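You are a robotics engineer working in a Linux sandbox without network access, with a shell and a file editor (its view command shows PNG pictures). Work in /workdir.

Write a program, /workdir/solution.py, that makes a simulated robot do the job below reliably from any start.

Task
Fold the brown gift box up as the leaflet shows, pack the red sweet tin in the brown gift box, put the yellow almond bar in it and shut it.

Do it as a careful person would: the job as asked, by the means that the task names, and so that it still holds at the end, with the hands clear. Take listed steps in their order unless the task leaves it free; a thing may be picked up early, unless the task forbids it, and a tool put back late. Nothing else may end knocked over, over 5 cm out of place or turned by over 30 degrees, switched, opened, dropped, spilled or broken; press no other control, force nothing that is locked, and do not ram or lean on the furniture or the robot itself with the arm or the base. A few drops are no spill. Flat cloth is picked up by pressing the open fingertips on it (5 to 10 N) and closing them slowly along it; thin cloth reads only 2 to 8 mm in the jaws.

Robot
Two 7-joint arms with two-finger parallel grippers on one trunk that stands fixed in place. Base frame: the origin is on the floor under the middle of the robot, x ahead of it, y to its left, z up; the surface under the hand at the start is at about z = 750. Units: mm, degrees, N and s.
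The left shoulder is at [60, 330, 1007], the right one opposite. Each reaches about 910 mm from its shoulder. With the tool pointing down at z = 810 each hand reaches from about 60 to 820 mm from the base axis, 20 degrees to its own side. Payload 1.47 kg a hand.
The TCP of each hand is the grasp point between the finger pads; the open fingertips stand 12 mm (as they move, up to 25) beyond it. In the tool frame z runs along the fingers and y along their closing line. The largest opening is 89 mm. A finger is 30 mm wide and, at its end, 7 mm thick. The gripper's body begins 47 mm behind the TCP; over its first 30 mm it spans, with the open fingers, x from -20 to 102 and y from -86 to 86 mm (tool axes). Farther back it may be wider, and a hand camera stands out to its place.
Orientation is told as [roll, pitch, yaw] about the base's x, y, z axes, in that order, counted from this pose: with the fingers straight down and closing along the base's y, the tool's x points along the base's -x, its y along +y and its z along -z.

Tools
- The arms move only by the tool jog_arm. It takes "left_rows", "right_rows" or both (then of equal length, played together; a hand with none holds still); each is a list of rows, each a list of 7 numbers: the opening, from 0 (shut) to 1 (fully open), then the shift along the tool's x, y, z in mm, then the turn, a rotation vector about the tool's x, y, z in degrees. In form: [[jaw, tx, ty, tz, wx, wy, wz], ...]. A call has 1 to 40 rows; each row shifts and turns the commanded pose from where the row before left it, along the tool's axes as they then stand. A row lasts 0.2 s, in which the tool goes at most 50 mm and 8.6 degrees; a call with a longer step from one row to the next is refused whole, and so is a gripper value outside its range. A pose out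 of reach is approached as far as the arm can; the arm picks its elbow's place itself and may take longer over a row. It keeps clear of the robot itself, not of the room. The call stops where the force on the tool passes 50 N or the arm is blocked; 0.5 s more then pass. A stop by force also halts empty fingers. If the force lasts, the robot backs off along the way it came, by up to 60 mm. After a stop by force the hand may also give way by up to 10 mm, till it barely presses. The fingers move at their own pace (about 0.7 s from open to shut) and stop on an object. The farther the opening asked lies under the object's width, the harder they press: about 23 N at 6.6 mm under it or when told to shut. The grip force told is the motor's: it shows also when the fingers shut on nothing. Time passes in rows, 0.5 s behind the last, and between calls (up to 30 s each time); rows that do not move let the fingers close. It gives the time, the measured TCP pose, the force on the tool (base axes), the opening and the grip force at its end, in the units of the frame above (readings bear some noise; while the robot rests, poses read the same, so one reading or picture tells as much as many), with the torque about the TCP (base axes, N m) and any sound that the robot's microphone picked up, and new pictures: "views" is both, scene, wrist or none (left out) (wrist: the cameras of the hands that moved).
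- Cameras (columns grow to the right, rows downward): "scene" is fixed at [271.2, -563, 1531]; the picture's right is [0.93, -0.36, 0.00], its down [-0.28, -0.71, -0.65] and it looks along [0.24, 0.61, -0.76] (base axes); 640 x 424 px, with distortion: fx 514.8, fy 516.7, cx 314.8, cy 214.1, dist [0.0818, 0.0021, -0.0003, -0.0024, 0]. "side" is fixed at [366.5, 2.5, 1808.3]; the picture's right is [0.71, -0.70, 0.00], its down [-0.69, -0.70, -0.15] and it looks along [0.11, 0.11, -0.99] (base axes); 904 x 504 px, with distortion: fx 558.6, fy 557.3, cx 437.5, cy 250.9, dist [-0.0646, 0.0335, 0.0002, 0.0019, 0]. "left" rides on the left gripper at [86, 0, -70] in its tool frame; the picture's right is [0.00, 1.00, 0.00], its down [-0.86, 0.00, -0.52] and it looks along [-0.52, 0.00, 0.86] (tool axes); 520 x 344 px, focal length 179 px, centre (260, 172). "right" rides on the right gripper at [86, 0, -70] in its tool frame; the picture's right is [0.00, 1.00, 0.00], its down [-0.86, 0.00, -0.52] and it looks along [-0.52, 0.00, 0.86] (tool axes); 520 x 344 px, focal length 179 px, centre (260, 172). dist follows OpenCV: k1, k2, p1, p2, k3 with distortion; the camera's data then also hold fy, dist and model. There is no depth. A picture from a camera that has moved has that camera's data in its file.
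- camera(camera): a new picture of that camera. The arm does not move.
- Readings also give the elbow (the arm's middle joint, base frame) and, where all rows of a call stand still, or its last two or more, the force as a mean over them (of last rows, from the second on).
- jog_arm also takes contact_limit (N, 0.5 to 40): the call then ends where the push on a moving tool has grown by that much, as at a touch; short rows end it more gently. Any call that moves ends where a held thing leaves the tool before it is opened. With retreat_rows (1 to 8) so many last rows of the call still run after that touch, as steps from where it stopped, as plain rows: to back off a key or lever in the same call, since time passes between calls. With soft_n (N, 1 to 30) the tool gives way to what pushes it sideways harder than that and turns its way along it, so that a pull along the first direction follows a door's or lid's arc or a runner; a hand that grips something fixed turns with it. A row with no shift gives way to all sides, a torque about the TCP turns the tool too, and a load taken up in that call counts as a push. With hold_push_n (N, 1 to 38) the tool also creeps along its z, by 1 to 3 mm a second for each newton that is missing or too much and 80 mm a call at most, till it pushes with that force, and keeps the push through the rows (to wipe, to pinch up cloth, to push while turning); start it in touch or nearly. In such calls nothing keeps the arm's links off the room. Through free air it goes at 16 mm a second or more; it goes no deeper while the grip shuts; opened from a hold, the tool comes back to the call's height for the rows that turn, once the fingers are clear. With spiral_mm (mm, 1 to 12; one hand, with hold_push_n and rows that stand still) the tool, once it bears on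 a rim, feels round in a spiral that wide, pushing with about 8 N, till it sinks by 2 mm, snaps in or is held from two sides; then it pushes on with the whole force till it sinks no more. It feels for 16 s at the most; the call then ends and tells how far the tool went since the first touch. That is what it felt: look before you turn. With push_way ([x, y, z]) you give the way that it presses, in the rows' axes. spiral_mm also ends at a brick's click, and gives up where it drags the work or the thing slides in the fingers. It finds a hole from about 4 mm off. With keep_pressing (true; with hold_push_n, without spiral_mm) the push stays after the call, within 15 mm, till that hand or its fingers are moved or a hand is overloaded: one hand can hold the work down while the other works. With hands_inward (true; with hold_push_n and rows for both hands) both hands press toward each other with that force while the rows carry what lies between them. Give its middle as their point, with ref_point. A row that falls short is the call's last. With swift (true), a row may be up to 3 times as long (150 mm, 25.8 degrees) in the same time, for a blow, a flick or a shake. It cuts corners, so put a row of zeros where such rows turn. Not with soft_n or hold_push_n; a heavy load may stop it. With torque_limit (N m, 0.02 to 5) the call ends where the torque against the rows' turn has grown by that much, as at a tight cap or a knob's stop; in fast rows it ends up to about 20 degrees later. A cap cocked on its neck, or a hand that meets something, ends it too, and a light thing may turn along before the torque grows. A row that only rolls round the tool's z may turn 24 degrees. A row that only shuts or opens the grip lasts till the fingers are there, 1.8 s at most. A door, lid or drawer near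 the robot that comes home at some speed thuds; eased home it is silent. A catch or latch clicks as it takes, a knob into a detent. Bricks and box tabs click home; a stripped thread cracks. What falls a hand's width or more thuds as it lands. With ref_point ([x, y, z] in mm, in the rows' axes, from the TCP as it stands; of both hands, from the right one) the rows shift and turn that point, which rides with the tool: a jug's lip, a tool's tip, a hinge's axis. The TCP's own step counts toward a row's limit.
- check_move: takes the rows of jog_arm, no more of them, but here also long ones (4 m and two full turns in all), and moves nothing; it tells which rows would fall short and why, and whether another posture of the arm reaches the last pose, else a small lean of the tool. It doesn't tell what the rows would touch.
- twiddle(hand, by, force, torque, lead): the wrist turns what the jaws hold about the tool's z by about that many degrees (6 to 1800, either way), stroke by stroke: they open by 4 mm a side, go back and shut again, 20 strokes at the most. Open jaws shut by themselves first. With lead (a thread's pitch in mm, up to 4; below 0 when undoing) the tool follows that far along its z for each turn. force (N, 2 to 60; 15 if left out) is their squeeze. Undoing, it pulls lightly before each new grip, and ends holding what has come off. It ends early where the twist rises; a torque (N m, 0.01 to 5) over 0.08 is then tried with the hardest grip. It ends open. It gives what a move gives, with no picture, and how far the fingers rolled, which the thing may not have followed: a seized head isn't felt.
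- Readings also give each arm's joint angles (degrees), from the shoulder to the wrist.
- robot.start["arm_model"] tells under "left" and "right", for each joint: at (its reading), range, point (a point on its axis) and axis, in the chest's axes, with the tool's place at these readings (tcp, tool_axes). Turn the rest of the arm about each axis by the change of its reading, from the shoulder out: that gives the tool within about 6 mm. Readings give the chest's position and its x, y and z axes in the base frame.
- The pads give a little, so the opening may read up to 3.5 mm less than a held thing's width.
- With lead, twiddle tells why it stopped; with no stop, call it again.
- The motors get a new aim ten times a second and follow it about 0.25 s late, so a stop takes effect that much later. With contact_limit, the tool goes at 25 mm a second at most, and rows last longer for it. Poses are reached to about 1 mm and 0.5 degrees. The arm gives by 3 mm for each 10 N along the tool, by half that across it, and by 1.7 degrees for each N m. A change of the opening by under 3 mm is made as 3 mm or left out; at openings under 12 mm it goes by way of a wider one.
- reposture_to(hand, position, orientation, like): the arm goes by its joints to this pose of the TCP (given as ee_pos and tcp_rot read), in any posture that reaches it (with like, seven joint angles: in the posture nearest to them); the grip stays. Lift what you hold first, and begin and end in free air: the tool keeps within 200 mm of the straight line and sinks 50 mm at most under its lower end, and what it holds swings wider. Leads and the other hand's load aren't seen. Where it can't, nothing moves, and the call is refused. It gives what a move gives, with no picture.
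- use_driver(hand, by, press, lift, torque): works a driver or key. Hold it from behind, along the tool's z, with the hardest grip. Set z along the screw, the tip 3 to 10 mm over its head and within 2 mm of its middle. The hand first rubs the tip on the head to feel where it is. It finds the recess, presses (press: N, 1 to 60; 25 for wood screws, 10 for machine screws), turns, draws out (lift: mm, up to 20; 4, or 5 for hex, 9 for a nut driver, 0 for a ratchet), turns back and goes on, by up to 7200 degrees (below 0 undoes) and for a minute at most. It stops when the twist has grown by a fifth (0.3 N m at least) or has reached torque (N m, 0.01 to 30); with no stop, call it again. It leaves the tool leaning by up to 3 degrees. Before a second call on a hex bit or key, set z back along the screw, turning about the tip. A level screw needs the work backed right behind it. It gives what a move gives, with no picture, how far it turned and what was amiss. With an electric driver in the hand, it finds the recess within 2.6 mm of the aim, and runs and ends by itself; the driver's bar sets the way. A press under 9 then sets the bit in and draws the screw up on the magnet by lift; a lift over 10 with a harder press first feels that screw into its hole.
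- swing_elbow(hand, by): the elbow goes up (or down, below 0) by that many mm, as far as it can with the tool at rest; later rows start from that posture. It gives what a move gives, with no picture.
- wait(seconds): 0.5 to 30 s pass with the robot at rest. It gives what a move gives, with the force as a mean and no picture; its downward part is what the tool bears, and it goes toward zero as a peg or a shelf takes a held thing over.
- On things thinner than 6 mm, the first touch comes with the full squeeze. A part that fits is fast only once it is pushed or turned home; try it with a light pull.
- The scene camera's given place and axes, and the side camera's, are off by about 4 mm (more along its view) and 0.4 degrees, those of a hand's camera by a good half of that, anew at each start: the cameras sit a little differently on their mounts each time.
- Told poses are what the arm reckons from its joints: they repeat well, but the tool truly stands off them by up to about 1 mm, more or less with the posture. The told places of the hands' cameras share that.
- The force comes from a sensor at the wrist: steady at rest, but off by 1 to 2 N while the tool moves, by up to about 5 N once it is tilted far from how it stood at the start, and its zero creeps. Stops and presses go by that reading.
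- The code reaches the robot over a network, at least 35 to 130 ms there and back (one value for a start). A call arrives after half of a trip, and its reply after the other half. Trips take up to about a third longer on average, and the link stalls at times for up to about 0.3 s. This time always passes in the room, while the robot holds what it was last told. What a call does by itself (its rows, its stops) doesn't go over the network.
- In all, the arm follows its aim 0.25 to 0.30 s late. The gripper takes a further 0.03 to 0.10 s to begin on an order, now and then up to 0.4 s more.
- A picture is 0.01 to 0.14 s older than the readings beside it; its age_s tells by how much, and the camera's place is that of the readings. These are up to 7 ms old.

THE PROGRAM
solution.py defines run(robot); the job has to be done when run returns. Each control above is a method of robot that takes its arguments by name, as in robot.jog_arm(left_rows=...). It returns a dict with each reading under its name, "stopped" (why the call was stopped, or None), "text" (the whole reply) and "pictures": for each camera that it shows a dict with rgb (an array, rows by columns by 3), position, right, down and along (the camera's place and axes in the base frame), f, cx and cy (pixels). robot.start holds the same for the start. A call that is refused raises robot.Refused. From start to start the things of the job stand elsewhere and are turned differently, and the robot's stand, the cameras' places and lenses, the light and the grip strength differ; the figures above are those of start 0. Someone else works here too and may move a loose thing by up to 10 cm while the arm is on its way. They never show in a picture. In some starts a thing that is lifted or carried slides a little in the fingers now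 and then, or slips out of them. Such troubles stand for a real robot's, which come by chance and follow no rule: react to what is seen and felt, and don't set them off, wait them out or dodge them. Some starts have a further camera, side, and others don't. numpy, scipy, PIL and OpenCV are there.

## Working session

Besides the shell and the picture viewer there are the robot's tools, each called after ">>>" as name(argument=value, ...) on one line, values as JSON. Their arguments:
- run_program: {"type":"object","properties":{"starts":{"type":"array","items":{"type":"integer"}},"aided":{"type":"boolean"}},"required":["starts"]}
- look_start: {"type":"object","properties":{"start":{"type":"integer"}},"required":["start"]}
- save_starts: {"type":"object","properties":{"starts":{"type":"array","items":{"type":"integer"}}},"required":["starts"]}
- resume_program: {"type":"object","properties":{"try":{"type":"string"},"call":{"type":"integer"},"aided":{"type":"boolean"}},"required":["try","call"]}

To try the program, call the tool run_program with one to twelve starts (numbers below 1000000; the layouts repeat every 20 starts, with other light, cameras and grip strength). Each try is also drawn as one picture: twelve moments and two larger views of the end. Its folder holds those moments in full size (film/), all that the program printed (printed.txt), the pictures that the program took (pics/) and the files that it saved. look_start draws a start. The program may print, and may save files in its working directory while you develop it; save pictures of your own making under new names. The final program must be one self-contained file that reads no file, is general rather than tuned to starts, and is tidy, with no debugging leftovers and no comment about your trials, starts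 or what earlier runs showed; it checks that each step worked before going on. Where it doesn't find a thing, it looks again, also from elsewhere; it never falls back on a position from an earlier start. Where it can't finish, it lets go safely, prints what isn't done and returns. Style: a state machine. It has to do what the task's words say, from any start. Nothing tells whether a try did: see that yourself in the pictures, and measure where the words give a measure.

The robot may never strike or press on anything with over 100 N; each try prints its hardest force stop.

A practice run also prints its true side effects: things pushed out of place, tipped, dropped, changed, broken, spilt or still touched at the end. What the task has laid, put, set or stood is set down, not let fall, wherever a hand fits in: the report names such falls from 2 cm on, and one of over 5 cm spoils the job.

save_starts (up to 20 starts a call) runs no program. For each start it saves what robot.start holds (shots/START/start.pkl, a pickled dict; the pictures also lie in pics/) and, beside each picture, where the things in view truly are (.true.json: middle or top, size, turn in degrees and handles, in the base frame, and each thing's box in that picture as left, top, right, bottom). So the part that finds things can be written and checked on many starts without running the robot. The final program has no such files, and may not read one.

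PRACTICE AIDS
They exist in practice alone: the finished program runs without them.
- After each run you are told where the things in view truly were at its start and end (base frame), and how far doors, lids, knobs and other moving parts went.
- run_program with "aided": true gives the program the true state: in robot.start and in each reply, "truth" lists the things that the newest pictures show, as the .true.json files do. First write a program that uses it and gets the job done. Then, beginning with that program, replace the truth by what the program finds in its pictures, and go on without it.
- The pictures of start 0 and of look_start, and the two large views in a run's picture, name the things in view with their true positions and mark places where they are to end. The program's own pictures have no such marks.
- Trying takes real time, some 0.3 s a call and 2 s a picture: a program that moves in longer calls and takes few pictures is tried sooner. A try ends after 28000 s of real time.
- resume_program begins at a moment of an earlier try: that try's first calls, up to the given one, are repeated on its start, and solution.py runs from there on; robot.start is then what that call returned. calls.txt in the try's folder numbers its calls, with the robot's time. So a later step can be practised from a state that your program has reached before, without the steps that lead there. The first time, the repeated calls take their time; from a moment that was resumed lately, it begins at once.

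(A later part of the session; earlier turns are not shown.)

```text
truly, parts that move: brown gift box left wall top turns from 90 (shut) to 0 (open) degrees: 0 at the start, 0 to 93.9 on the way, 93.7 at the end; brown gift box left inner wall turns from 90 (shut) to 0 (open) degrees: 0 at the start, 0 to 109.3 on the way, 85.6 at the end; brown gift box left outer wall turns from 90 (shut) to 0 (open) degrees: 0 at the start, 0 to 90.4 on the way, 89.6 at the end; brown gift box left front ear turns from 90 (shut) to 0 (open) degrees: -0 at the start, -14.8 to 165.5 on the way, 89.6 at the end; brown gift box left back ear turns from 90 (shut) to 0 (open) degrees: 0 at the start, -78.1 to 157.2 on the way, 89.6 at the end; brown gift box right inner wall turns from 90 (shut) to 0 (open) degrees: 0 at the start, 0 to 108.9 on the way, 89.3 at the end; brown gift box right front ear turns from 90 (shut) to 0 (open) degrees: -0 at the start, -14.8 to 162.6 on the way, 89.6 at the end; brown gift box right wall top turns from 90 (shut) to 0 (open) degrees: 0 at the start, -0.3 to 99.3 on the way, 90 at the end
The box is folded, packed and shut.

start 105: the program ran to its end; ended at 381 s after 260 calls; force stops 0; side effects: none; picture: runs/040_start105/film.png
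truly, at the start (base frame, mm): brown gift box middle [483.0, 132.0, 751.0], turned -86.0 degrees; red sweet tin middle [499.0, 417.0, 760.0], turned -103.0 degrees; brown gift box inside top [487.0, 132.0, 753.0], turned -86.0 degrees; yellow almond bar middle [493.0, -209.0, 759.0], turned -91.0 degrees; brown gift box left front ear middle [380.0, 248.0, 751.0], turned to -0.0 degrees (shut 90.0, open 0.0); brown gift box right front ear middle [398.0, 2.0, 751.0], turned to -0.0 degrees (shut 90.0, open 0.0); brown gift box right inner wall middle [498.0, -66.0, 751.0], turned to 0.0 degrees (shut 90.0, open 0.0); brown gift box right wall top middle [495.0, -32.0, 751.0], turned to 0.0 degrees (shut 90.0, open 0.0); brown gift box left wall top middle [471.0, 297.0, 751.0], turned to 0.0 degrees (shut 90.0, open 0.0); brown gift box left inner wall middle [468.0, 331.0, 751.0], turned to 0.0 degrees (shut 90.0, open 0.0); brown gift box left outer wall middle [473.0, 262.0, 751.0], turned to 0.0 degrees (shut 90.0, open 0.0); brown gift box right outer wall middle [493.0, 3.0, 751.0], turned to 0.0 degrees (shut 90.0, open 0.0); brown gift box front wall middle [388.0, 125.0, 751.0], turned to 0.0 degrees (shut 90.0, open 0.0); brown gift box left back ear middle [568.0, 262.0, 751.0], turned to 0.0 degrees (shut 90.0, open 0.0); brown gift box right back ear middle [586.0, 16.0, 751.0], turned to 0.0 degrees (shut 90.0, open 0.0)
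truly, at the end (base frame, mm): brown gift box middle [444.0, 144.0, 751.0], turned -89.0 degrees; brown gift box left wall top middle [443.0, 239.0, 814.0], turned to 92.4 degrees (shut 90.0, open 0.0); brown gift box right wall top middle [446.0, 49.0, 814.0], turned to 93.4 degrees (shut 90.0, open 0.0); brown gift box left outer wall middle [443.0, 243.0, 783.0], turned to 89.6 degrees (shut 90.0, open 0.0); brown gift box right outer wall middle [446.0, 46.0, 783.0], turned to 89.6 degrees (shut 90.0, open 0.0); brown gift box left inner wall middle [443.0, 236.0, 783.0], turned to 86.9 degrees (shut 90.0, open 0.0); brown gift box right inner wall middle [446.0, 53.0, 783.0], turned to 85.9 degrees (shut 90.0, open 0.0); brown gift box left lid wing middle [443.0, 227.0, 789.0], turned to 99.8 degrees (shut 90.0, open 0.0); brown gift box right lid wing middle [446.0, 63.0, 789.0], turned to 103.1 degrees (shut 90.0, open 0.0); brown gift box lid middle [445.0, 144.0, 812.0], turned to 91.0 degrees (shut 90.0, open 0.0); brown gift box front wall middle [380.0, 143.0, 783.0], turned to 89.2 degrees (shut 90.0, open 0.0); brown gift box tuck flap middle [383.0, 143.0, 782.0], turned to 88.6 degrees (shut 90.0, open 0.0); brown gift box back wall middle [508.0, 145.0, 783.0], turned to 91.1 degrees (shut 90.0, open 0.0); lid middle [785.0, 375.0, 849.0], turned -75.0 degrees; carob jar middle [785.0, 375.0, 801.0], turned -75.0 degrees; small dish middle [785.0, -245.0, 763.0], turned -90.0 degrees
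truly, parts that move: brown gift box left front ear turns from 90 (shut) to 0 (open) degrees: -0 at the start, -13.9 to 162.6 on the way, 89.6 at the end; brown gift box right front ear turns from 90 (shut) to 0 (open) degrees: -0 at the start, -13.9 to 167.6 on the way, 89.6 at the end; brown gift box right inner wall turns from 90 (shut) to 0 (open) degrees: 0 at the start, 0 to 108.5 on the way, 85.9 at the end; brown gift box right wall top turns from 90 (shut) to 0 (open) degrees: 0 at the start, 0 to 98.5 on the way, 93.4 at the end; brown gift box left wall top turns from 90 (shut) to 0 (open) degrees: 0 at the start, -0.3 to 98.9 on the way, 92.4 at the end; brown gift box left inner wall turns from 90 (shut) to 0 (open) degrees: 0 at the start, 0 to 109.9 on the way, 86.9 at the end; brown gift box left outer wall turns from 90 (shut) to 0 (open) degrees: 0 at the start, 0 to 90.4 on the way, 89.6 at the end; brown gift box right outer wall turns from 90 (shut) to 0 (open) degrees: 0 at the start, 0 to 90.4 on the way, 89.6 at the end
The box is folded, packed and shut.

start 106: the program ran to its end; ended at 346 s after 232 calls; force stops 0; side effects: none; picture: runs/040_start106/film.png
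truly, at the start (base frame, mm): brown gift box middle [464.0, 3.0, 751.0], turned -81.0 degrees; red sweet tin middle [501.0, 302.0, 760.0], turned -87.0 degrees; brown gift box inside top [468.0, 4.0, 753.0], turned -81.0 degrees; yellow almond bar middle [509.0, -314.0, 759.0], turned -100.0 degrees; brown gift box right front ear middle [391.0, -134.0, 751.0], turned to -0.0 degrees (shut 90.0, open 0.0); brown gift box right inner wall middle [496.0, -193.0, 751.0], turned to 0.0 degrees (shut 90.0, open 0.0); brown gift box right wall top middle [490.0, -159.0, 751.0], turned to 0.0 degrees (shut 90.0, open 0.0); brown gift box right outer wall middle [485.0, -125.0, 751.0], turned to 0.0 degrees (shut 90.0, open 0.0); brown gift box left inner wall middle [432.0, 200.0, 751.0], turned to 0.0 degrees (shut 90.0, open 0.0); brown gift box left wall top middle [438.0, 166.0, 751.0], turned to 0.0 degrees (shut 90.0, open 0.0); brown gift box left outer wall middle [443.0, 132.0, 751.0], turned to 0.0 degrees (shut 90.0, open 0.0); brown gift box left front ear middle [351.0, 110.0, 751.0], turned to -0.0 degrees (shut 90.0, open 0.0); brown gift box left back ear middle [537.0, 140.0, 751.0], turned to 0.0 degrees (shut 90.0, open 0.0); brown gift box right back ear middle [577.0, -104.0, 751.0], turned to 0.0 degrees (shut 90.0, open 0.0); brown gift box front wall middle [370.0, -12.0, 751.0], turned to 0.0 degrees (shut 90.0, open 0.0); brown gift box left lid wing middle [635.0, 143.0, 751.0], turned to 0.0 degrees (shut 90.0, open 0.0)
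truly, at the end (base frame, mm): brown gift box middle [455.0, 0.0, 751.0], turned -89.0 degrees; red sweet tin middle [501.0, 302.0, 760.0], turned -87.0 degrees; brown gift box inside top [459.0, 0.0, 753.0], turned -89.0 degrees; yellow almond bar middle [509.0, -314.0, 759.0], turned -100.0 degrees; brown gift box left lid wing middle [496.0, 81.0, 878.0], turned to 103.4 degrees (shut 90.0, open 0.0); brown gift box left wall top middle [454.0, 95.0, 815.0], turned to 87.5 degrees (shut 90.0, open 0.0); brown gift box left outer wall middle [454.0, 98.0, 783.0], turned to 89.6 degrees (shut 90.0, open 0.0); brown gift box left inner wall middle [454.0, 91.0, 784.0], turned to 91.8 degrees (shut 90.0, open 0.0); brown gift box right lid wing middle [497.0, -83.0, 878.0], turned to 100.1 degrees (shut 90.0, open 0.0); brown gift box right wall top middle [456.0, -96.0, 814.0], turned to 90.9 degrees (shut 90.0, open 0.0); brown gift box right outer wall middle [456.0, -99.0, 783.0], turned to 89.6 degrees (shut 90.0, open 0.0); brown gift box right inner wall middle [456.0, -92.0, 783.0], turned to 88.5 degrees (shut 90.0, open 0.0); lid middle [785.0, 275.0, 849.0], turned -75.0 degrees; brown gift box lid middle [519.0, 0.0, 877.0], turned to -0.6 degrees (shut 90.0, open 0.0); brown gift box tuck flap middle [495.0, 0.0, 953.0], turned to 61.6 degrees (shut 90.0, open 0.0); carob jar middle [785.0, 275.0, 801.0], turned -75.0 degrees
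truly, parts that move: brown gift box right front ear turns from 90 (shut) to 0 (open) degrees: -0 at the start, -24 to 162.4 on the way, 89.6 at the end; brown gift box right inner wall turns from 90 (shut) to 0 (open) degrees: 0 at the start, 0 to 109 on the way, 88.5 at the end; brown gift box right wall top turns from 90 (shut) to 0 (open) degrees: 0 at the start, -0.3 to 99.2 on the way, 90.9 at the end; brown gift box right outer wall turns from 90 (shut) to 0 (open) degrees: 0 at the start, 0 to 90.4 on the way, 89.6 at the end; brown gift box left inner wall turns from 90 (shut) to 0 (open) degrees: 0 at the start, 0 to 109.4 on the way, 91.8 at the end; brown gift box left wall top turns from 90 (shut) to 0 (open) degrees: 0 at the start, -0.1 to 89 on the way, 87.5 at the end; brown gift box left outer wall turns from 90 (shut) to 0 (open) degrees: 0 at the start, 0 to 90.4 on the way, 89.6 at the end; brown gift box left front ear turns from 90 (shut) to 0 (open) degrees: -0 at the start, -24 to 164.8 on the way, 89.6 at the end
While trying to roll the side walls in: the finger is not under the side flap.
While trying to pack the tin and the bar: the tin is no longer where it was.
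While trying to pack the tin and the bar: the tin is no longer where it was.

start 107: the program ran to its end; ended at 356 s after 260 calls; force stops 0; side effects: none; picture: runs/040_start107/film.png
truly, at the start (base frame, mm): brown gift box middle [520.0, -35.0, 751.0], turned -89.0 degrees; red sweet tin middle [553.0, 251.0, 760.0], turned -95.0 degrees; brown gift box inside top [524.0, -35.0, 753.0], turned -89.0 degrees; yellow almond bar middle [556.0, -364.0, 759.0], turned -81.0 degrees; brown gift box left front ear middle [424.0, 87.0, 751.0], turned to -0.0 degrees (shut 90.0, open 0.0); brown gift box left inner wall middle [517.0, 164.0, 751.0], turned to 0.0 degrees (shut 90.0, open 0.0); brown gift box left wall top middle [517.0, 130.0, 751.0], turned to 0.0 degrees (shut 90.0, open 0.0); brown gift box left outer wall middle [518.0, 95.0, 751.0], turned to 0.0 degrees (shut 90.0, open 0.0); brown gift box left back ear middle [612.0, 91.0, 751.0], turned to 0.0 degrees (shut 90.0, open 0.0); brown gift box front wall middle [425.0, -36.0, 751.0], turned to 0.0 degrees (shut 90.0, open 0.0); brown gift box back wall middle [616.0, -33.0, 751.0], turned to -0.0 degrees (shut 90.0, open 0.0); brown gift box left lid wing middle [709.0, 79.0, 751.0], turned to 0.0 degrees (shut 90.0, open 0.0); brown gift box right front ear middle [428.0, -160.0, 751.0], turned to -0.0 degrees (shut 90.0, open 0.0); brown gift box lid middle [710.0, -31.0, 751.0], turned to -0.0 degrees (shut 90.0, open 0.0); brown gift box right outer wall middle [523.0, -165.0, 751.0], turned to 0.0 degrees (shut 90.0, open 0.0); lid middle [835.0, 225.0, 849.0], turned -75.0 degrees
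truly, at the end (base frame, mm): brown gift box middle [477.0, -30.0, 751.0], turned -93.0 degrees; brown gift box right wall top middle [471.0, -125.0, 814.0], turned to 91.8 degrees (shut 90.0, open 0.0); brown gift box left wall top middle [482.0, 65.0, 815.0], turned to 89.2 degrees (shut 90.0, open 0.0); brown gift box right outer wall middle [471.0, -129.0, 783.0], turned to 89.6 degrees (shut 90.0, open 0.0); brown gift box left outer wall middle [483.0, 68.0, 783.0], turned to 89.6 degrees (shut 90.0, open 0.0); brown gift box right inner wall middle [471.0, -122.0, 783.0], turned to 87.5 degrees (shut 90.0, open 0.0); brown gift box left inner wall middle [482.0, 61.0, 784.0], turned to 90.2 degrees (shut 90.0, open 0.0); brown gift box right lid wing middle [472.0, -113.0, 789.0], turned to 100.5 degrees (shut 90.0, open 0.0); brown gift box left lid wing middle [481.0, 51.0, 789.0], turned to 103.1 degrees (shut 90.0, open 0.0); brown gift box lid middle [477.0, -30.0, 812.0], turned to 90.9 degrees (shut 90.0, open 0.0); brown gift box front wall middle [412.0, -27.0, 783.0], turned to 89.2 degrees (shut 90.0, open 0.0); brown gift box tuck flap middle [416.0, -27.0, 782.0], turned to 88.7 degrees (shut 90.0, open 0.0); brown gift box back wall middle [540.0, -34.0, 783.0], turned to 91.2 degrees (shut 90.0, open 0.0); lid middle [835.0, 225.0, 849.0], turned -75.0 degrees; carob jar middle [835.0, 225.0, 801.0], turned -75.0 degrees; green napkin middle [785.0, 507.0, 768.0], its own corners [[673.0, 555.0, 754.0], [724.0, 483.0, 751.0], [826.0, 508.0, 751.0], [783.0, 621.0, 752.0]], 22% lying open
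truly, parts that move: brown gift box left front ear turns from 90 (shut) to 0 (open) degrees: -0 at the start, -11.4 to 165.3 on the way, 89.6 at the end; brown gift box left inner wall turns from 90 (shut) to 0 (open) degrees: 0 at the start, 0 to 108.2 on the way, 90.2 at the end; brown gift box left wall top turns from 90 (shut) to 0 (open) degrees: 0 at the start, -0.1 to 92.9 on the way, 89.2 at the end; brown gift box left outer wall turns from 90 (shut) to 0 (open) degrees: 0 at the start, 0 to 90.4 on the way, 89.6 at the end; brown gift box left back ear turns from 90 (shut) to 0 (open) degrees: 0 at the start, -78 to 156.1 on the way, 89.5 at the end; brown gift box front wall turns from 90 (shut) to 0 (open) degrees: 0 at the start, 0 to 140.7 on the way, 89.2 at the end; brown gift box back wall turns from 90 (shut) to 0 (open) degrees: -0 at the start, -0 to 162.4 on the way, 91.2 at the end; brown gift box left lid wing turns from 90 (shut) to 0 (open) degrees: 0 at the start, 0 to 172 on the way, 103.1 at the end
The box is folded, packed and shut.

start 109: the program ran to its end; ended at 426 s after 293 calls; force stops 0; side effects: none; picture: runs/040_start109/film.png
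truly, at the start (base frame, mm): brown gift box middle [524.0, 8.0, 751.0], turned -107.0 degrees; red sweet tin middle [544.0, 300.0, 760.0], turned -79.0 degrees; brown gift box inside top [528.0, 7.0, 753.0], turned -107.0 degrees; yellow almond bar middle [556.0, -309.0, 759.0], turned -92.0 degrees; brown gift box right inner wall middle [465.0, -182.0, 751.0], turned to 0.0 degrees (shut 90.0, open 0.0); brown gift box right wall top middle [475.0, -149.0, 751.0], turned to 0.0 degrees (shut 90.0, open 0.0); brown gift box right outer wall middle [485.0, -116.0, 751.0], turned to 0.0 degrees (shut 90.0, open 0.0); brown gift box right back ear middle [577.0, -138.0, 751.0], turned to 0.0 degrees (shut 90.0, open 0.0); brown gift box right front ear middle [397.0, -82.0, 751.0], turned to -0.0 degrees (shut 90.0, open 0.0); brown gift box left front ear middle [472.0, 154.0, 751.0], turned to -0.0 degrees (shut 90.0, open 0.0); brown gift box front wall middle [433.0, 37.0, 751.0], turned to 0.0 degrees (shut 90.0, open 0.0); brown gift box right lid wing middle [673.0, -155.0, 751.0], turned to 0.0 degrees (shut 90.0, open 0.0); brown gift box back wall middle [616.0, -21.0, 751.0], turned to -0.0 degrees (shut 90.0, open 0.0); brown gift box left outer wall middle [563.0, 132.0, 751.0], turned to 0.0 degrees (shut 90.0, open 0.0); brown gift box left wall top middle [574.0, 165.0, 751.0], turned to 0.0 degrees (shut 90.0, open 0.0); brown gift box left inner wall middle [584.0, 198.0, 751.0], turned to 0.0 degrees (shut 90.0, open 0.0)
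truly, at the end (base frame, mm): brown gift box middle [483.0, 13.0, 751.0], turned -91.0 degrees; red sweet tin middle [544.0, 300.0, 760.0], turned -79.0 degrees; brown gift box inside top [487.0, 13.0, 753.0], turned -91.0 degrees; yellow almond bar middle [556.0, -309.0, 759.0], turned -92.0 degrees; brown gift box left lid wing middle [526.0, 95.0, 879.0], turned to 100.1 degrees (shut 90.0, open 0.0); brown gift box left wall top middle [484.0, 108.0, 814.0], turned to 91.9 degrees (shut 90.0, open 0.0); brown gift box left outer wall middle [484.0, 112.0, 783.0], turned to 89.6 degrees (shut 90.0, open 0.0); brown gift box left inner wall middle [484.0, 105.0, 783.0], turned to 87.4 degrees (shut 90.0, open 0.0); brown gift box right lid wing middle [523.0, -69.0, 879.0], turned to 103.4 degrees (shut 90.0, open 0.0); brown gift box right wall top middle [481.0, -82.0, 815.0], turned to 89.9 degrees (shut 90.0, open 0.0); brown gift box right outer wall middle [481.0, -85.0, 783.0], turned to 89.6 degrees (shut 90.0, open 0.0); brown gift box lid middle [547.0, 12.0, 877.0], turned to -0.6 degrees (shut 90.0, open 0.0); brown gift box tuck flap middle [524.0, 12.0, 953.0], turned to 61.4 degrees (shut 90.0, open 0.0); lid middle [835.0, 275.0, 849.0], turned -75.0 degrees; brown gift box back wall middle [547.0, 12.0, 783.0], turned to 89.9 degrees (shut 90.0, open 0.0); carob jar middle [835.0, 275.0, 801.0], turned -75.0 degrees
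truly, parts that move: brown gift box right inner wall turns from 90 (shut) to 0 (open) degrees: 0 at the start, -0.1 to 107.9 on the way, 89.5 at the end; brown gift box right wall top turns from 90 (shut) to 0 (open) degrees: 0 at the start, -0.1 to 98.1 on the way, 89.9 at the end; brown gift box right outer wall turns from 90 (shut) to 0 (open) degrees: 0 at the start, -0.1 to 90.8 on the way, 89.6 at the end; brown gift box right back ear turns from 90 (shut) to 0 (open) degrees: 0 at the start, -78.4 to 155.3 on the way, 89.6 at the end; brown gift box right front ear turns from 90 (shut) to 0 (open) degrees: -0 at the start, -12.4 to 167.7 on the way, 89.6 at the end; brown gift box left front ear turns from 90 (shut) to 0 (open) degrees: -0 at the start, -12.4 to 166.5 on the way, 89.6 at the end; brown gift box front wall turns from 90 (shut) to 0 (open) degrees: 0 at the start, 0 to 141 on the way, 90.2 at the end; brown gift box right lid wing turns from 90 (shut) to 0 (open) degrees: 0 at the start, 0 to 172 on the way, 103.4 at the end
While trying to roll the side walls in: the finger is not under the side flap.
While trying to pack the tin and the bar: the tin is no longer where it was.
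While trying to pack the tin and the bar: the tin is no longer where it was.

start 110: the program ran to its end; ended at 377 s after 256 calls; force stops 0; side effects: none; picture: runs/040_start110/film.png
truly, at the start (base frame, mm): brown gift box middle [514.0, 52.0, 751.0], turned -79.0 degrees; red sweet tin middle [558.0, 355.0, 760.0], turned -79.0 degrees; brown gift box inside top [518.0, 52.0, 753.0], turned -79.0 degrees; yellow almond bar middle [543.0, -265.0, 759.0], turned -83.0 degrees; brown gift box left front ear middle [398.0, 154.0, 751.0], turned to -0.0 degrees (shut 90.0, open 0.0); brown gift box left inner wall middle [476.0, 247.0, 751.0], turned to 0.0 degrees (shut 90.0, open 0.0); brown gift box left wall top middle [482.0, 213.0, 751.0], turned to 0.0 degrees (shut 90.0, open 0.0); brown gift box left outer wall middle [489.0, 179.0, 751.0], turned to 0.0 degrees (shut 90.0, open 0.0); brown gift box left back ear middle [583.0, 191.0, 751.0], turned to 0.0 degrees (shut 90.0, open 0.0); brown gift box front wall middle [421.0, 33.0, 751.0], turned to 0.0 degrees (shut 90.0, open 0.0); brown gift box right front ear middle [446.0, -88.0, 751.0], turned to -0.0 degrees (shut 90.0, open 0.0); brown gift box back wall middle [608.0, 70.0, 751.0], turned to -0.0 degrees (shut 90.0, open 0.0); brown gift box left lid wing middle [680.0, 197.0, 751.0], turned to 0.0 degrees (shut 90.0, open 0.0); brown gift box right wall top middle [547.0, -110.0, 751.0], turned to 0.0 degrees (shut 90.0, open 0.0); brown gift box right inner wall middle [553.0, -144.0, 751.0], turned to 0.0 degrees (shut 90.0, open 0.0); brown gift box right outer wall middle [540.0, -76.0, 751.0], turned to 0.0 degrees (shut 90.0, open 0.0)
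truly, at the end (base frame, mm): brown gift box middle [468.0, 58.0, 751.0], turned -90.0 degrees; brown gift box left wall top middle [469.0, 153.0, 814.0], turned to 90.8 degrees (shut 90.0, open 0.0); brown gift box right wall top middle [467.0, -37.0, 814.0], turned to 90.5 degrees (shut 90.0, open 0.0); brown gift box left outer wall middle [469.0, 156.0, 783.0], turned to 89.6 degrees (shut 90.0, open 0.0); brown gift box right outer wall middle [467.0, -41.0, 783.0], turned to 89.6 degrees (shut 90.0, open 0.0); brown gift box left inner wall middle [469.0, 149.0, 783.0], turned to 88.6 degrees (shut 90.0, open 0.0); brown gift box right inner wall middle [467.0, -34.0, 783.0], turned to 88.9 degrees (shut 90.0, open 0.0); brown gift box left lid wing middle [469.0, 141.0, 789.0], turned to 99.8 degrees (shut 90.0, open 0.0); brown gift box right lid wing middle [467.0, -24.0, 789.0], turned to 103.0 degrees (shut 90.0, open 0.0); brown gift box lid middle [468.0, 58.0, 812.0], turned to 90.9 degrees (shut 90.0, open 0.0); brown gift box front wall middle [404.0, 58.0, 783.0], turned to 89.2 degrees (shut 90.0, open 0.0); brown gift box tuck flap middle [407.0, 58.0, 782.0], turned to 88.6 degrees (shut 90.0, open 0.0); brown gift box back wall middle [531.0, 57.0, 783.0], turned to 91.2 degrees (shut 90.0, open 0.0); lid middle [835.0, 325.0, 849.0], turned -75.0 degrees; carob jar middle [835.0, 325.0, 801.0], turned -75.0 degrees; small dish middle [835.0, -295.0, 763.0], turned -90.0 degrees
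truly, parts that move: brown gift box left front ear turns from 90 (shut) to 0 (open) degrees: -0 at the start, -11.2 to 166.3 on the way, 89.6 at the end; brown gift box left inner wall turns from 90 (shut) to 0 (open) degrees: 0 at the start, 0 to 109 on the way, 88.6 at the end; brown gift box left wall top turns from 90 (shut) to 0 (open) degrees: 0 at the start, -0.3 to 98.4 on the way, 90.8 at the end; brown gift box left outer wall turns from 90 (shut) to 0 (open) degrees: 0 at the start, 0 to 90.4 on the way, 89.6 at the end; brown gift box left back ear turns from 90 (shut) to 0 (open) degrees: 0 at the start, -78.4 to 157.8 on the way, 89.6 at the end; brown gift box front wall turns from 90 (shut) to 0 (open) degrees: 0 at the start, 0 to 140.5 on the way, 89.2 at the end; brown gift box right front ear turns from 90 (shut) to 0 (open) degrees: -0 at the start, -11.2 to 167.8 on the way, 89.6 at the end; brown gift box back wall turns from 90 (shut) to 0 (open) degrees: -0 at the start, -0 to 162.5 on the way, 91.2 at the end
The box is folded, packed and shut.

start 112: the program ran to its end; ended at 384 s after 271 calls; force stops 0; side effects: none; picture: runs/040_start112/film.png
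truly, at the start (base frame, mm): brown gift box middle [478.0, -35.0, 751.0], turned -97.0 degrees; red sweet tin middle [501.0, 258.0, 760.0], turned -86.0 degrees; brown gift box inside top [482.0, -36.0, 753.0], turned -97.0 degrees; yellow almond bar middle [500.0, -360.0, 759.0], turned -90.0 degrees; brown gift box right wall top middle [458.0, -199.0, 751.0], turned to 0.0 degrees (shut 90.0, open 0.0); brown gift box right inner wall middle [454.0, -233.0, 751.0], turned to 0.0 degrees (shut 90.0, open 0.0); brown gift box right outer wall middle [462.0, -164.0, 751.0], turned to 0.0 degrees (shut 90.0, open 0.0); brown gift box right front ear middle [370.0, -147.0, 751.0], turned to -0.0 degrees (shut 90.0, open 0.0); brown gift box left front ear middle [398.0, 99.0, 751.0], turned to -0.0 degrees (shut 90.0, open 0.0); brown gift box right back ear middle [557.0, -169.0, 751.0], turned to 0.0 degrees (shut 90.0, open 0.0); brown gift box left outer wall middle [493.0, 94.0, 751.0], turned to 0.0 degrees (shut 90.0, open 0.0); brown gift box left wall top middle [497.0, 129.0, 751.0], turned to 0.0 degrees (shut 90.0, open 0.0); brown gift box front wall middle [383.0, -24.0, 751.0], turned to 0.0 degrees (shut 90.0, open 0.0); brown gift box left inner wall middle [501.0, 163.0, 751.0], turned to 0.0 degrees (shut 90.0, open 0.0); brown gift box back wall middle [573.0, -46.0, 751.0], turned to -0.0 degrees (shut 90.0, open 0.0); brown gift box left back ear middle [586.0, 77.0, 751.0], turned to 0.0 degrees (shut 90.0, open 0.0)
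truly, at the end (base frame, mm): brown gift box middle [459.0, -36.0, 751.0], turned -93.0 degrees; brown gift box right wall top middle [454.0, -131.0, 814.0], turned to 92.3 degrees (shut 90.0, open 0.0); brown gift box left wall top middle [463.0, 60.0, 815.0], turned to 89.9 degrees (shut 90.0, open 0.0); brown gift box right outer wall middle [454.0, -134.0, 783.0], turned to 89.6 degrees (shut 90.0, open 0.0); brown gift box left outer wall middle [464.0, 63.0, 783.0], turned to 89.6 degrees (shut 90.0, open 0.0); brown gift box right inner wall middle [454.0, -127.0, 783.0], turned to 87.0 degrees (shut 90.0, open 0.0); brown gift box left inner wall middle [463.0, 56.0, 783.0], turned to 89.5 degrees (shut 90.0, open 0.0); brown gift box right lid wing middle [455.0, -118.0, 789.0], turned to 99.7 degrees (shut 90.0, open 0.0); brown gift box left lid wing middle [463.0, 46.0, 789.0], turned to 102.6 degrees (shut 90.0, open 0.0); brown gift box lid middle [459.0, -36.0, 812.0], turned to 90.9 degrees (shut 90.0, open 0.0); brown gift box front wall middle [394.0, -32.0, 783.0], turned to 89.2 degrees (shut 90.0, open 0.0); brown gift box tuck flap middle [397.0, -33.0, 782.0], turned to 88.7 degrees (shut 90.0, open 0.0); brown gift box back wall middle [522.0, -39.0, 783.0], turned to 91.2 degrees (shut 90.0, open 0.0); lid middle [785.0, 225.0, 849.0], turned -75.0 degrees; carob jar middle [785.0, 225.0, 801.0], turned -75.0 degrees; small dish middle [785.0, -395.0, 763.0], turned -90.0 degrees
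truly, parts that move: brown gift box right wall top turns from 90 (shut) to 0 (open) degrees: 0 at the start, -0.3 to 99.2 on the way, 92.3 at the end; brown gift box right inner wall turns from 90 (shut) to 0 (open) degrees: 0 at the start, 0 to 109.9 on the way, 87 at the end; brown gift box right outer wall turns from 90 (shut) to 0 (open) degrees: 0 at the start, 0 to 90.4 on the way, 89.6 at the end; brown gift box right front ear turns from 90 (shut) to 0 (open) degrees: -0 at the start, -20.1 to 166.3 on the way, 89.6 at the end; brown gift box left front ear turns from 90 (shut) to 0 (open) degrees: -0 at the start, -20.1 to 164.1 on the way, 89.6 at the end; brown gift box right back ear turns from 90 (shut) to 0 (open) degrees: 0 at the start, -77.7 to 156 on the way, 89.6 at the end; brown gift box left outer wall turns from 90 (shut) to 0 (open) degrees: 0 at the start, 0 to 90.4 on the way, 89.6 at the end; brown gift box left wall top turns from 90 (shut) to 0 (open) degrees: 0 at the start, 0 to 90 on the way, 89.9 at the end
The box is folded, packed and shut.

start 116: the program ran to its end; ended at 430 s after 288 calls; force stops 0; side effects: none; picture: runs/040_start116/film.png
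truly, at the start (base frame, mm): brown gift box middle [577.0, 106.0, 751.0], turned -77.0 degrees; red sweet tin middle [584.0, 407.0, 760.0], turned -83.0 degrees; brown gift box inside top [581.0, 107.0, 753.0], turned -77.0 degrees; yellow almond bar middle [599.0, -213.0, 759.0], turned -90.0 degrees; brown gift box right front ear middle [513.0, -35.0, 751.0], turned to -0.0 degrees (shut 90.0, open 0.0); brown gift box left inner wall middle [532.0, 300.0, 751.0], turned to 0.0 degrees (shut 90.0, open 0.0); brown gift box left front ear middle [457.0, 205.0, 751.0], turned to -0.0 degrees (shut 90.0, open 0.0); brown gift box left wall top middle [540.0, 267.0, 751.0], turned to 0.0 degrees (shut 90.0, open 0.0); brown gift box right wall top middle [614.0, -54.0, 751.0], turned to 0.0 degrees (shut 90.0, open 0.0); brown gift box right inner wall middle [622.0, -88.0, 751.0], turned to 0.0 degrees (shut 90.0, open 0.0); brown gift box right outer wall middle [606.0, -21.0, 751.0], turned to 0.0 degrees (shut 90.0, open 0.0); brown gift box left outer wall middle [548.0, 233.0, 751.0], turned to 0.0 degrees (shut 90.0, open 0.0); brown gift box front wall middle [484.0, 85.0, 751.0], turned to 0.0 degrees (shut 90.0, open 0.0); brown gift box left back ear middle [641.0, 248.0, 751.0], turned to 0.0 degrees (shut 90.0, open 0.0); brown gift box right back ear middle [696.0, 7.0, 751.0], turned to 0.0 degrees (shut 90.0, open 0.0); brown gift box back wall middle [670.0, 128.0, 751.0], turned to -0.0 degrees (shut 90.0, open 0.0)
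truly, at the end (base frame, mm): brown gift box left wall top middle [496.0, 209.0, 814.0], turned to 91.0 degrees (shut 90.0, open 0.0); brown gift box right wall top middle [499.0, 18.0, 815.0], turned to 90.3 degrees (shut 90.0, open 0.0); brown gift box left outer wall middle [496.0, 212.0, 783.0], turned to 89.6 degrees (shut 90.0, open 0.0); brown gift box right outer wall middle [499.0, 15.0, 783.0], turned to 89.6 degrees (shut 90.0, open 0.0); brown gift box left inner wall middle [496.0, 205.0, 783.0], turned to 88.4 degrees (shut 90.0, open 0.0); brown gift box right inner wall middle [499.0, 22.0, 783.0], turned to 89.1 degrees (shut 90.0, open 0.0); brown gift box left lid wing middle [496.0, 197.0, 789.0], turned to 100.0 degrees (shut 90.0, open 0.0); brown gift box right lid wing middle [498.0, 32.0, 789.0], turned to 103.1 degrees (shut 90.0, open 0.0); brown gift box lid middle [498.0, 114.0, 812.0], turned to 90.9 degrees (shut 90.0, open 0.0); brown gift box front wall middle [433.0, 113.0, 783.0], turned to 89.2 degrees (shut 90.0, open 0.0); brown gift box tuck flap middle [436.0, 113.0, 782.0], turned to 88.7 degrees (shut 90.0, open 0.0); brown gift box back wall middle [561.0, 114.0, 783.0], turned to 91.2 degrees (shut 90.0, open 0.0); lid middle [885.0, 375.0, 849.0], turned -75.0 degrees; carob jar middle [885.0, 375.0, 801.0], turned -75.0 degrees
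truly, parts that move: brown gift box right front ear turns from 90 (shut) to 0 (open) degrees: -0 at the start, -13 to 167.3 on the way, 89.6 at the end; brown gift box left inner wall turns from 90 (shut) to 0 (open) degrees: 0 at the start, 0 to 109.8 on the way, 88.4 at the end; brown gift box left front ear turns from 90 (shut) to 0 (open) degrees: -0 at the start, -13 to 166.7 on the way, 89.6 at the end; brown gift box left wall top turns from 90 (shut) to 0 (open) degrees: 0 at the start, -0.3 to 99.4 on the way, 91 at the end; brown gift box right wall top turns from 90 (shut) to 0 (open) degrees: 0 at the start, -0.1 to 95.5 on the way, 90.3 at the end; brown gift box right inner wall turns from 90 (shut) to 0 (open) degrees: 0 at the start, 0 to 110.3 on the way, 89.1 at the end; brown gift box right outer wall turns from 90 (shut) to 0 (open) degrees: 0 at the start, 0 to 90.4 on the way, 89.6 at the end; brown gift box left outer wall turns from 90 (shut) to 0 (open) degrees: 0 at the start, 0 to 90.4 on the way, 89.6 at the end
While trying to pack the tin and the bar: the tin has slid in the fingers.
The box is folded, packed and shut.

start 117: the program ran to its end; ended at 290 s after 186 calls; force stops 0; side effects: none; picture: runs/040_start117/film.png
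truly, at the start (base frame, mm): brown gift box middle [563.0, 0.0, 751.0], turned -90.0 degrees; red sweet tin middle [594.0, 304.0, 760.0], turned -86.0 degrees; brown gift box inside top [567.0, 0.0, 753.0], turned -90.0 degrees; yellow almond bar middle [602.0, -311.0, 759.0], turned -85.0 degrees; brown gift box right front ear middle [469.0, -124.0, 751.0], turned to -0.0 degrees (shut 90.0, open 0.0); brown gift box left front ear middle [469.0, 124.0, 751.0], turned to -0.0 degrees (shut 90.0, open 0.0); brown gift box front wall middle [468.0, 0.0, 751.0], turned to 0.0 degrees (shut 90.0, open 0.0); brown gift box right wall top middle [563.0, -165.0, 751.0], turned to 0.0 degrees (shut 90.0, open 0.0); brown gift box right outer wall middle [563.0, -130.0, 751.0], turned to 0.0 degrees (shut 90.0, open 0.0); brown gift box right inner wall middle [563.0, -199.0, 751.0], turned to 0.0 degrees (shut 90.0, open 0.0); brown gift box left wall top middle [563.0, 165.0, 751.0], turned to 0.0 degrees (shut 90.0, open 0.0); brown gift box left inner wall middle [563.0, 199.0, 751.0], turned to 0.0 degrees (shut 90.0, open 0.0); brown gift box left outer wall middle [563.0, 130.0, 751.0], turned to 0.0 degrees (shut 90.0, open 0.0)
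truly, at the end (base frame, mm): brown gift box middle [502.0, -5.0, 751.0], turned -91.0 degrees; red sweet tin middle [594.0, 304.0, 760.0], turned -86.0 degrees; brown gift box inside top [506.0, -5.0, 753.0], turned -91.0 degrees; yellow almond bar middle [602.0, -311.0, 759.0], turned -85.0 degrees; brown gift box left inner wall middle [505.0, 195.0, 752.0], turned to -0.0 degrees (shut 90.0, open 0.0); brown gift box right inner wall middle [500.0, -204.0, 752.0], turned to 0.3 degrees (shut 90.0, open 0.0); brown gift box left lid wing middle [581.0, 105.0, 878.0], turned to 6.5 degrees (shut 90.0, open 0.0); brown gift box right lid wing middle [581.0, -116.0, 877.0], turned to 0.3 degrees (shut 90.0, open 0.0); brown gift box left wall top middle [505.0, 160.0, 752.0], turned to 0.0 degrees (shut 90.0, open 0.0); brown gift box right wall top middle [500.0, -169.0, 752.0], turned to -0.1 degrees (shut 90.0, open 0.0); brown gift box right front ear middle [458.0, -101.0, 788.0], turned to 85.4 degrees (shut 90.0, open 0.0); brown gift box left outer wall middle [504.0, 125.0, 752.0], turned to 0.1 degrees (shut 90.0, open 0.0); brown gift box left front ear middle [460.0, 86.0, 788.0], turned to 99.6 degrees (shut 90.0, open 0.0); brown gift box right outer wall middle [501.0, -135.0, 752.0], turned to 0.0 degrees (shut 90.0, open 0.0); brown gift box left back ear middle [543.0, 89.0, 785.0], turned to 92.5 degrees (shut 90.0, open 0.0); brown gift box right back ear middle [541.0, -101.0, 785.0], turned to 87.6 degrees (shut 90.0, open 0.0)
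truly, parts that move: brown gift box right front ear turns from 90 (shut) to 0 (open) degrees: -0 at the start, -16.7 to 163.6 on the way, 85.4 at the end; brown gift box left front ear turns from 90 (shut) to 0 (open) degrees: -0 at the start, -16.7 to 170.3 on the way, 99.6 at the end; brown gift box front wall turns from 90 (shut) to 0 (open) degrees: 0 at the start, 0 to 142.8 on the way, 81.8 at the end; brown gift box right wall top turns from 90 (shut) to 0 (open) degrees: 0 at the start, -0.3 to 0 on the way, -0.1 at the end; brown gift box right outer wall turns from 90 (shut) to 0 (open) degrees: 0 at the start, 0 to 1.3 on the way, 0 at the end; brown gift box right inner wall turns from 90 (shut) to 0 (open) degrees: 0 at the start, 0 to 0.4 on the way, 0.3 at the end; brown gift box left wall top turns from 90 (shut) to 0 (open) degrees: 0 at the start, -0.1 to 0 on the way, 0 at the end; brown gift box left inner wall turns from 90 (shut) to 0 (open) degrees: 0 at the start, 0 to 0 on the way, -0 at the end
Not done: fold the ears in, roll the side walls in, fold the lid's flaps, pack the tin and the bar, shut the lid.

start 118: the program ran to its end; ended at 323 s after 218 calls; force stops 0; side effects: none; picture: runs/040_start118/film.png
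truly, at the start (base frame, mm): brown gift box middle [520.0, 6.0, 751.0], turned -101.0 degrees; red sweet tin middle [544.0, 311.0, 760.0], turned -77.0 degrees; brown gift box inside top [524.0, 5.0, 753.0], turned -101.0 degrees; yellow almond bar middle [550.0, -310.0, 759.0], turned -90.0 degrees; brown gift box right inner wall middle [482.0, -190.0, 751.0], turned to 0.0 degrees (shut 90.0, open 0.0); brown gift box right wall top middle [488.0, -156.0, 751.0], turned to 0.0 degrees (shut 90.0, open 0.0); brown gift box right front ear middle [404.0, -97.0, 751.0], turned to -0.0 degrees (shut 90.0, open 0.0); brown gift box right outer wall middle [495.0, -122.0, 751.0], turned to 0.0 degrees (shut 90.0, open 0.0); brown gift box right back ear middle [589.0, -134.0, 751.0], turned to 0.0 degrees (shut 90.0, open 0.0); brown gift box front wall middle [427.0, 24.0, 751.0], turned to 0.0 degrees (shut 90.0, open 0.0); brown gift box back wall middle [614.0, -13.0, 751.0], turned to -0.0 degrees (shut 90.0, open 0.0); brown gift box right lid wing middle [686.0, -140.0, 751.0], turned to 0.0 degrees (shut 90.0, open 0.0); brown gift box left front ear middle [452.0, 145.0, 751.0], turned to -0.0 degrees (shut 90.0, open 0.0); brown gift box left outer wall middle [546.0, 133.0, 751.0], turned to 0.0 degrees (shut 90.0, open 0.0); brown gift box left wall top middle [553.0, 167.0, 751.0], turned to 0.0 degrees (shut 90.0, open 0.0); brown gift box lid middle [706.0, -31.0, 751.0], turned to -0.0 degrees (shut 90.0, open 0.0)
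truly, at the end (base frame, mm): brown gift box middle [474.0, 15.0, 751.0], turned -90.0 degrees; red sweet tin middle [544.0, 311.0, 760.0], turned -77.0 degrees; brown gift box inside top [478.0, 15.0, 753.0], turned -90.0 degrees; yellow almond bar middle [550.0, -310.0, 759.0], turned -90.0 degrees; brown gift box left lid wing middle [516.0, 98.0, 878.0], turned to 100.2 degrees (shut 90.0, open 0.0); brown gift box left wall top middle [475.0, 110.0, 814.0], turned to 90.5 degrees (shut 90.0, open 0.0); brown gift box left outer wall middle [475.0, 114.0, 783.0], turned to 89.6 degrees (shut 90.0, open 0.0); brown gift box left inner wall middle [475.0, 106.0, 783.0], turned to 88.9 degrees (shut 90.0, open 0.0); brown gift box right lid wing middle [515.0, -67.0, 879.0], turned to 103.4 degrees (shut 90.0, open 0.0); brown gift box right wall top middle [474.0, -80.0, 815.0], turned to 88.9 degrees (shut 90.0, open 0.0); brown gift box right outer wall middle [474.0, -83.0, 783.0], turned to 89.6 degrees (shut 90.0, open 0.0); brown gift box right inner wall middle [474.0, -76.0, 784.0], turned to 90.4 degrees (shut 90.0, open 0.0); brown gift box lid middle [539.0, 15.0, 877.0], turned to -0.9 degrees (shut 90.0, open 0.0); brown gift box tuck flap middle [515.0, 15.0, 953.0], turned to 62.0 degrees (shut 90.0, open 0.0); lid middle [835.0, 275.0, 849.0], turned -75.0 degrees; brown gift box back wall middle [538.0, 15.0, 783.0], turned to 90.3 degrees (shut 90.0, open 0.0)
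truly, parts that move: brown gift box right inner wall turns from 90 (shut) to 0 (open) degrees: 0 at the start, 0 to 108.4 on the way, 90.4 at the end; brown gift box right wall top turns from 90 (shut) to 0 (open) degrees: 0 at the start, -0.1 to 89 on the way, 88.9 at the end; brown gift box right front ear turns from 90 (shut) to 0 (open) degrees: -0 at the start, -17.7 to 165.3 on the way, 89.6 at the end; brown gift box right outer wall turns from 90 (shut) to 0 (open) degrees: 0 at the start, 0 to 90.4 on the way, 89.6 at the end; brown gift box right back ear turns from 90 (shut) to 0 (open) degrees: 0 at the start, -78.3 to 156.2 on the way, 89.6 at the end; brown gift box front wall turns from 90 (shut) to 0 (open) degrees: 0 at the start, 0 to 143.2 on the way, 90.1 at the end; brown gift box back wall turns from 90 (shut) to 0 (open) degrees: -0 at the start, -0 to 162.5 on the way, 90.3 at the end; brown gift box right lid wing turns from 90 (shut) to 0 (open) degrees: 0 at the start, 0 to 172 on the way, 103.4 at the end
While trying to pack the tin and the bar: the tin is no longer where it was.
While trying to pack the tin and the bar: the tin is no longer where it was.
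While trying to pack the tin and the bar: the tin is no longer where it was.
```

```bash
cd /workdir; for s in 100 106 109 118 116; do echo == $s; grep -E "ITEM|TROUBLE" runs/040_start$s/log.txt | cut -c1-150; done; echo; grep -E "^--|BOX" runs/040_start117/log.txt | tail -32 | cut -c1-200
```

```text
== 100
   ITEM the tin [486.5 352.7 750.  -94.1] err [-0.5 -0.3 -0.1]
   ITEM the tin None err 
TROUBLE the tin is no longer where it was
   ITEM the tin [486.5 352.  750.  -93.8] err [-0.5 -1.   0.2]
   ITEM the tin [486.9 352.7 750.   87.6] err [-0.1 -0.3  1.6]
   ITEM the tin None err 
TROUBLE the tin is no longer where it was
   ITEM the tin [486.1 351.9 750.   85.7] err [-0.9 -1.1 -0.3]
   ITEM the tin None err 
TROUBLE the tin is no longer where it was
   ITEM the tin [486.4 352.  750.  -94.1] err [-0.6 -1.  -0.1]
   ITEM the tin None err 
TROUBLE the tin is no longer where it was
== 106
TROUBLE the finger is not under the side flap
   ITEM the tin [501.1 300.6 750.   93.2] err [ 0.1 -1.4  0.2]
   ITEM the tin None err 
TROUBLE the tin is no longer where it was
   ITEM the tin [501.1 300.5 750.  -86.5] err [ 0.1 -1.5  0.5]
   ITEM the tin None err 
TROUBLE the tin is no longer where it was
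   ITEM the tin [500.9 300.1 750.  -86.3] err [-0.1 -1.9  0.7]
   ITEM the tin None err 
TROUBLE the tin is no longer where it was
== 109
TROUBLE the finger is not under the side flap
   ITEM the tin [542.  299.8 750.  -78.8] err [-2.  -0.2  0.2]
   ITEM the tin None err 
TROUBLE the tin is no longer where it was
   ITEM the tin [542.8 298.  750.  -77.5] err [-1.2 -2.   1.5]
   ITEM the tin None err 
TROUBLE the tin is no longer where it was
   ITEM the tin [542.9 297.8 750.  102.3] err [-1.1 -2.2  1.3]
   ITEM the tin None err 
TROUBLE the tin is no longer where it was
== 118
   ITEM the tin [542.  310.3 750.  -76.7] err [-2.  -0.7  0.3]
   ITEM the tin None err 
TROUBLE the tin is no longer where it was
   ITEM the tin [542.4 309.4 750.  -76.9] err [-1.6 -1.6  0.1]
   ITEM the tin None err 
TROUBLE the tin is no longer where it was
   ITEM the tin [542.3 309.1 750.  -76.8] err [-1.7 -1.9  0.2]
   ITEM the tin None err 
TROUBLE the tin is no longer where it was
   ITEM the tin [542.  308.8 750.  -76.5] err [-2.  -2.2  0.5]
   ITEM the tin None err 
TROUBLE the tin is no longer where it was
== 116
   ITEM the tin [581.7 407.1 750.   96.4] err [-2.3  0.1 -0.6]
   ITEM the tin [583.3 406.7 750.   98.7] err [-0.7 -0.3  1.7]
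   ITEM the tin [582.9 405.9 750.   97.3] err [-1.1 -1.1  0.3]
   ITEM the tin None err 
TROUBLE the tin has slid in the fingers
   ITEM the tin [578.3 406.3 750.  -81.7] err [-2.7 -1.7  1.3]
   ITEM the tin [580.2 407.3 750.   99.3] err [-0.8 -0.7  2.3]
   ITEM the tin [580.  407.  750.   97.6] err [-1.  -1.   0.6]
   ITEM the tin [491.1 124.3 825.1   0.8] err [-2.9 -1.7 -0.2]
   ITEM the tin [510.  159.1 750.    2.4] err [1.  4.1 3.4]
   ITEM the bar [ 599.1 -213.   750.   -90.3] err [ 0.1  0.  -0.3]
   ITEM the bar [ 599.8 -213.6  750.   -90. ] err [ 0.8 -0.6  0. ]
   ITEM the bar [ 599.3 -213.6  750.   -90. ] err [ 0.3 -0.6  0. ]
   ITEM the bar [488.3  90.  826.1   0.1] err [-1.7 -0.   0.1]
   ITEM the bar [506.9  80.8 750.   -1.5] err [ 3.9 -9.2 -1.5]

   BOX [498.5  -0.2  -2.5] err [ 0.5  0.8 -0.5] 681/1045 ('back ear', -1)=88
-- check_ears 1
   BOX [498.4  -0.2  -2.5] err [ 0.4  0.8 -0.5] 682/981 ('front ear', 1)=-5
   BOX [498.4  -0.2  -2.5] err [ 0.4  0.8 -0.5] 682/982 
-- fold_ears 1
   BOX [499.4  -1.2  -2.5] err [ 1.4 -0.2 -0.5] 1020/1135 
   BOX [498.9  -3.1  -2.7] err [ 0.9 -1.1 -0.7] 859/1033 
-- check_ears 1
   BOX [498.4  -2.8  -2.5] err [-0.6 -0.8 -0.5] 732/911 ('front ear', 1)=1
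   BOX [498.2  -2.8  -2.5] err [-0.8 -0.8 -0.5] 708/861 ('back ear', 1)=88
-- fold_ears 1
   BOX [498.7  -3.4  -2.6] err [-0.3 -1.4 -0.6] 840/1041 
-- check_ears 1
   BOX [498.5  -3.2  -2.5] err [-0.5 -1.2 -0.5] 749/925 ('front ear', 1)=0
   BOX [498.4  -3.2  -2.5] err [-0.6 -1.2 -0.5] 748/924 ('back ear', 1)=90
-- fold_ears 1
   BOX [499.   -3.9  -2.5] err [ 0.  -1.9 -0.5] 848/1006 
-- check_ears 1
   BOX [498.5  -4.   -2.5] err [-0.5 -2.  -0.5] 734/900 ('front ear', 1)=-0
   BOX [498.4  -4.   -2.5] err [-0.6 -2.  -0.5] 714/883 ('back ear', 1)=90
-- fold_ears 1
   BOX [499.   -4.5  -2.5] err [-0.  -2.5 -0.5] 844/997 
-- check_ears 1
   BOX [498.6  -4.7  -2.5] err [-0.4 -2.7 -0.5] 755/932 ('front ear', 1)=0
   BOX [498.5  -4.6  -2.5] err [-0.5 -2.6 -0.5] 746/909 ('back ear', 1)=90
-- fold_ears 1
   BOX [498.9  -5.   -2.5] err [-0.1 -3.  -0.5] 818/975 
-- check_ears 1
   BOX [498.5  -4.8  -2.5] err [-0.5 -2.8 -0.5] 741/899 ('front ear', 1)=-0
   BOX [498.5  -4.8  -2.5] err [-0.5 -2.8 -0.5] 741/899 ('back ear', 1)=90
-- fold_ears 1
   BOX [498.8  -5.1  -2.5] err [-0.2 -3.1 -0.5] 836/988 
```

```bash
cd /workdir; for s in 106 109; do echo == $s; grep -B12 -A14 "TROUBLE the finger" runs/040_start$s/log.txt | cut -c1-190; done
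```

```text
== 106
  [107] t=151.8 fold_ears:911 l:F[ 0 -1 0]w0.0 Lbear=87  
-- check_ears 1
   BOX [446.9  -2.2  -0.6] err [ 0.9 -1.2 -0.6] 805/993 ('front ear', 1)=88
   BOX [446.8  -2.1  -0.6] err [ 0.8 -1.1 -0.6] 804/993 ('back ear', 1)=85
-- check_side 1
-- raise_side 1
  [112] t=157.1 hold_front_wall:689 l:F[ 0 -1 0]w0.0   
  [113] t=158.3 raise_side:949 r:F[ 0 -1 0]w3.3 box[446 -1 763 -91  9] front=81  
  [114] t=159.6 raise_side:950 l:F[0 0 0]w0.0   
  [115] t=160.8 raise_side:951 r:F[-4 -5 22]w3.3 box[450  0 752 -91  0]  
  [116] t=162.1 raise_side:952 r:F[-1 -2 11]w2.9   
   BOX [450.3  -1.6  -0.6] err [ 0.3 -1.6  0.4] 835/967 ('outer', 1)=0 ('inner', 1)=0 ('top', 1)=0
TROUBLE the finger is not under the side flap
-- recover 1
  [121] t=165.5 clear_hands:733 l:F[ 1 -1 0]w0.0   
  [122] t=167.9 clear_hands:734 l:F[0 0 0]w0.0   
  [123] t=169.3 clear_hands:728 r:F[0 0 0]w18.7 front=78  
  [124] t=172.6 clear_hands:733 r:F[0 0 0]w18.7   
  [125] t=176.6 clear_hands:734 r:F[0 0 0]w0.0   
   BOX [450.   -0.6  -0.6] err [-0.  -0.6 -0.6] 1223/1308 
-- check_side 1
   BOX [450.   -0.5  -0.6] err [ 0.  -0.5 -0.6] 1224/1307 ('outer', 1)=0 ('inner', 1)=0 ('top', 1)=0
-- raise_side 1
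  [130] t=186.2 hold_front_wall:692 l:F[0 0 0]w0.0 r:F[ 0 0 -1]w70.0   
   BOX [450.5  -0.8  -0.4] err [ 0.5 -0.8 -0.4] 908/1019 
  [135] t=189.1 hold_front_wall:694 l:F[0 0 1]w0.0 r:F[ 0 0 -1]w70.0   
  [136] t=190.7 hold_front_wall:695 r:F[0 0 0]w2.9 front=90  
== 109
  [167] t=239.1 fold_ears:911 r:F[ 0 0 -1]w0.0 Rbear=91  
-- check_ears -1
   BOX [470.3   8.4   1. ] err [-0.7  0.4 -0. ] 729/927 ('front ear', -1)=89
   BOX [470.3   8.4   1. ] err [-0.7  0.4 -0. ] 729/926 ('back ear', -1)=87
-- check_side -1
-- raise_side -1
  [172] t=244.1 hold_front_wall:689 r:F[ 0 0 -1]w0.0   
  [173] t=245.2 raise_side:949 l:F[-1 1 1]w2.8 box[470 12 762 -89  9] front=81  
  [174] t=246.4 raise_side:950 r:F[0 0 0]w0.0   
  [175] t=247.7 raise_side:951 l:F[-3 2 18]w3.2 box[476  9 752 -89  0]  
  [176] t=248.9 raise_side:952 l:F[-2 2 11]w3.2   
   BOX [474.9   8.1   1.4] err [-1.1 -0.9  0.4] 762/866 ('inner', -1)=0 ('top', -1)=0 ('outer', -1)=0
TROUBLE the finger is not under the side flap
-- recover -1
  [181] t=251.7 clear_hands:733 r:F[ 0 0 -1]w0.0   
  [182] t=254.2 clear_hands:734 r:F[ 0 0 -1]w0.0   
  [183] t=255.0 clear_hands:728 l:F[-1 1 0]w18.8 front=74  
  [184] t=258.4 clear_hands:733 l:F[-1 1 0]w18.8   
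  [185] t=262.3 clear_hands:734 l:F[0 0 0]w0.0   
   BOX [474.5   8.1   1.3] err [-1.5 -0.9  0.3] 995/1216 
-- check_side -1
   BOX [474.5   8.2   1.3] err [-1.5 -0.8  0.3] 1001/1219 ('inner', -1)=0 ('top', -1)=0 ('outer', -1)=1
-- raise_side -1
  [190] t=271.6 hold_front_wall:692 l:F[-1 1 0]w70.0 r:F[0 0 0]w0.0   
   BOX [475.    7.7   1.3] err [-1.  -1.3  0.3] 848/929 
  [195] t=274.0 hold_front_wall:694 l:F[-1 1 1]w70.0 r:F[0 0 0]w0.0   
  [196] t=275.6 hold_front_wall:695 l:F[-1 1 1]w2.8 front=90  
```

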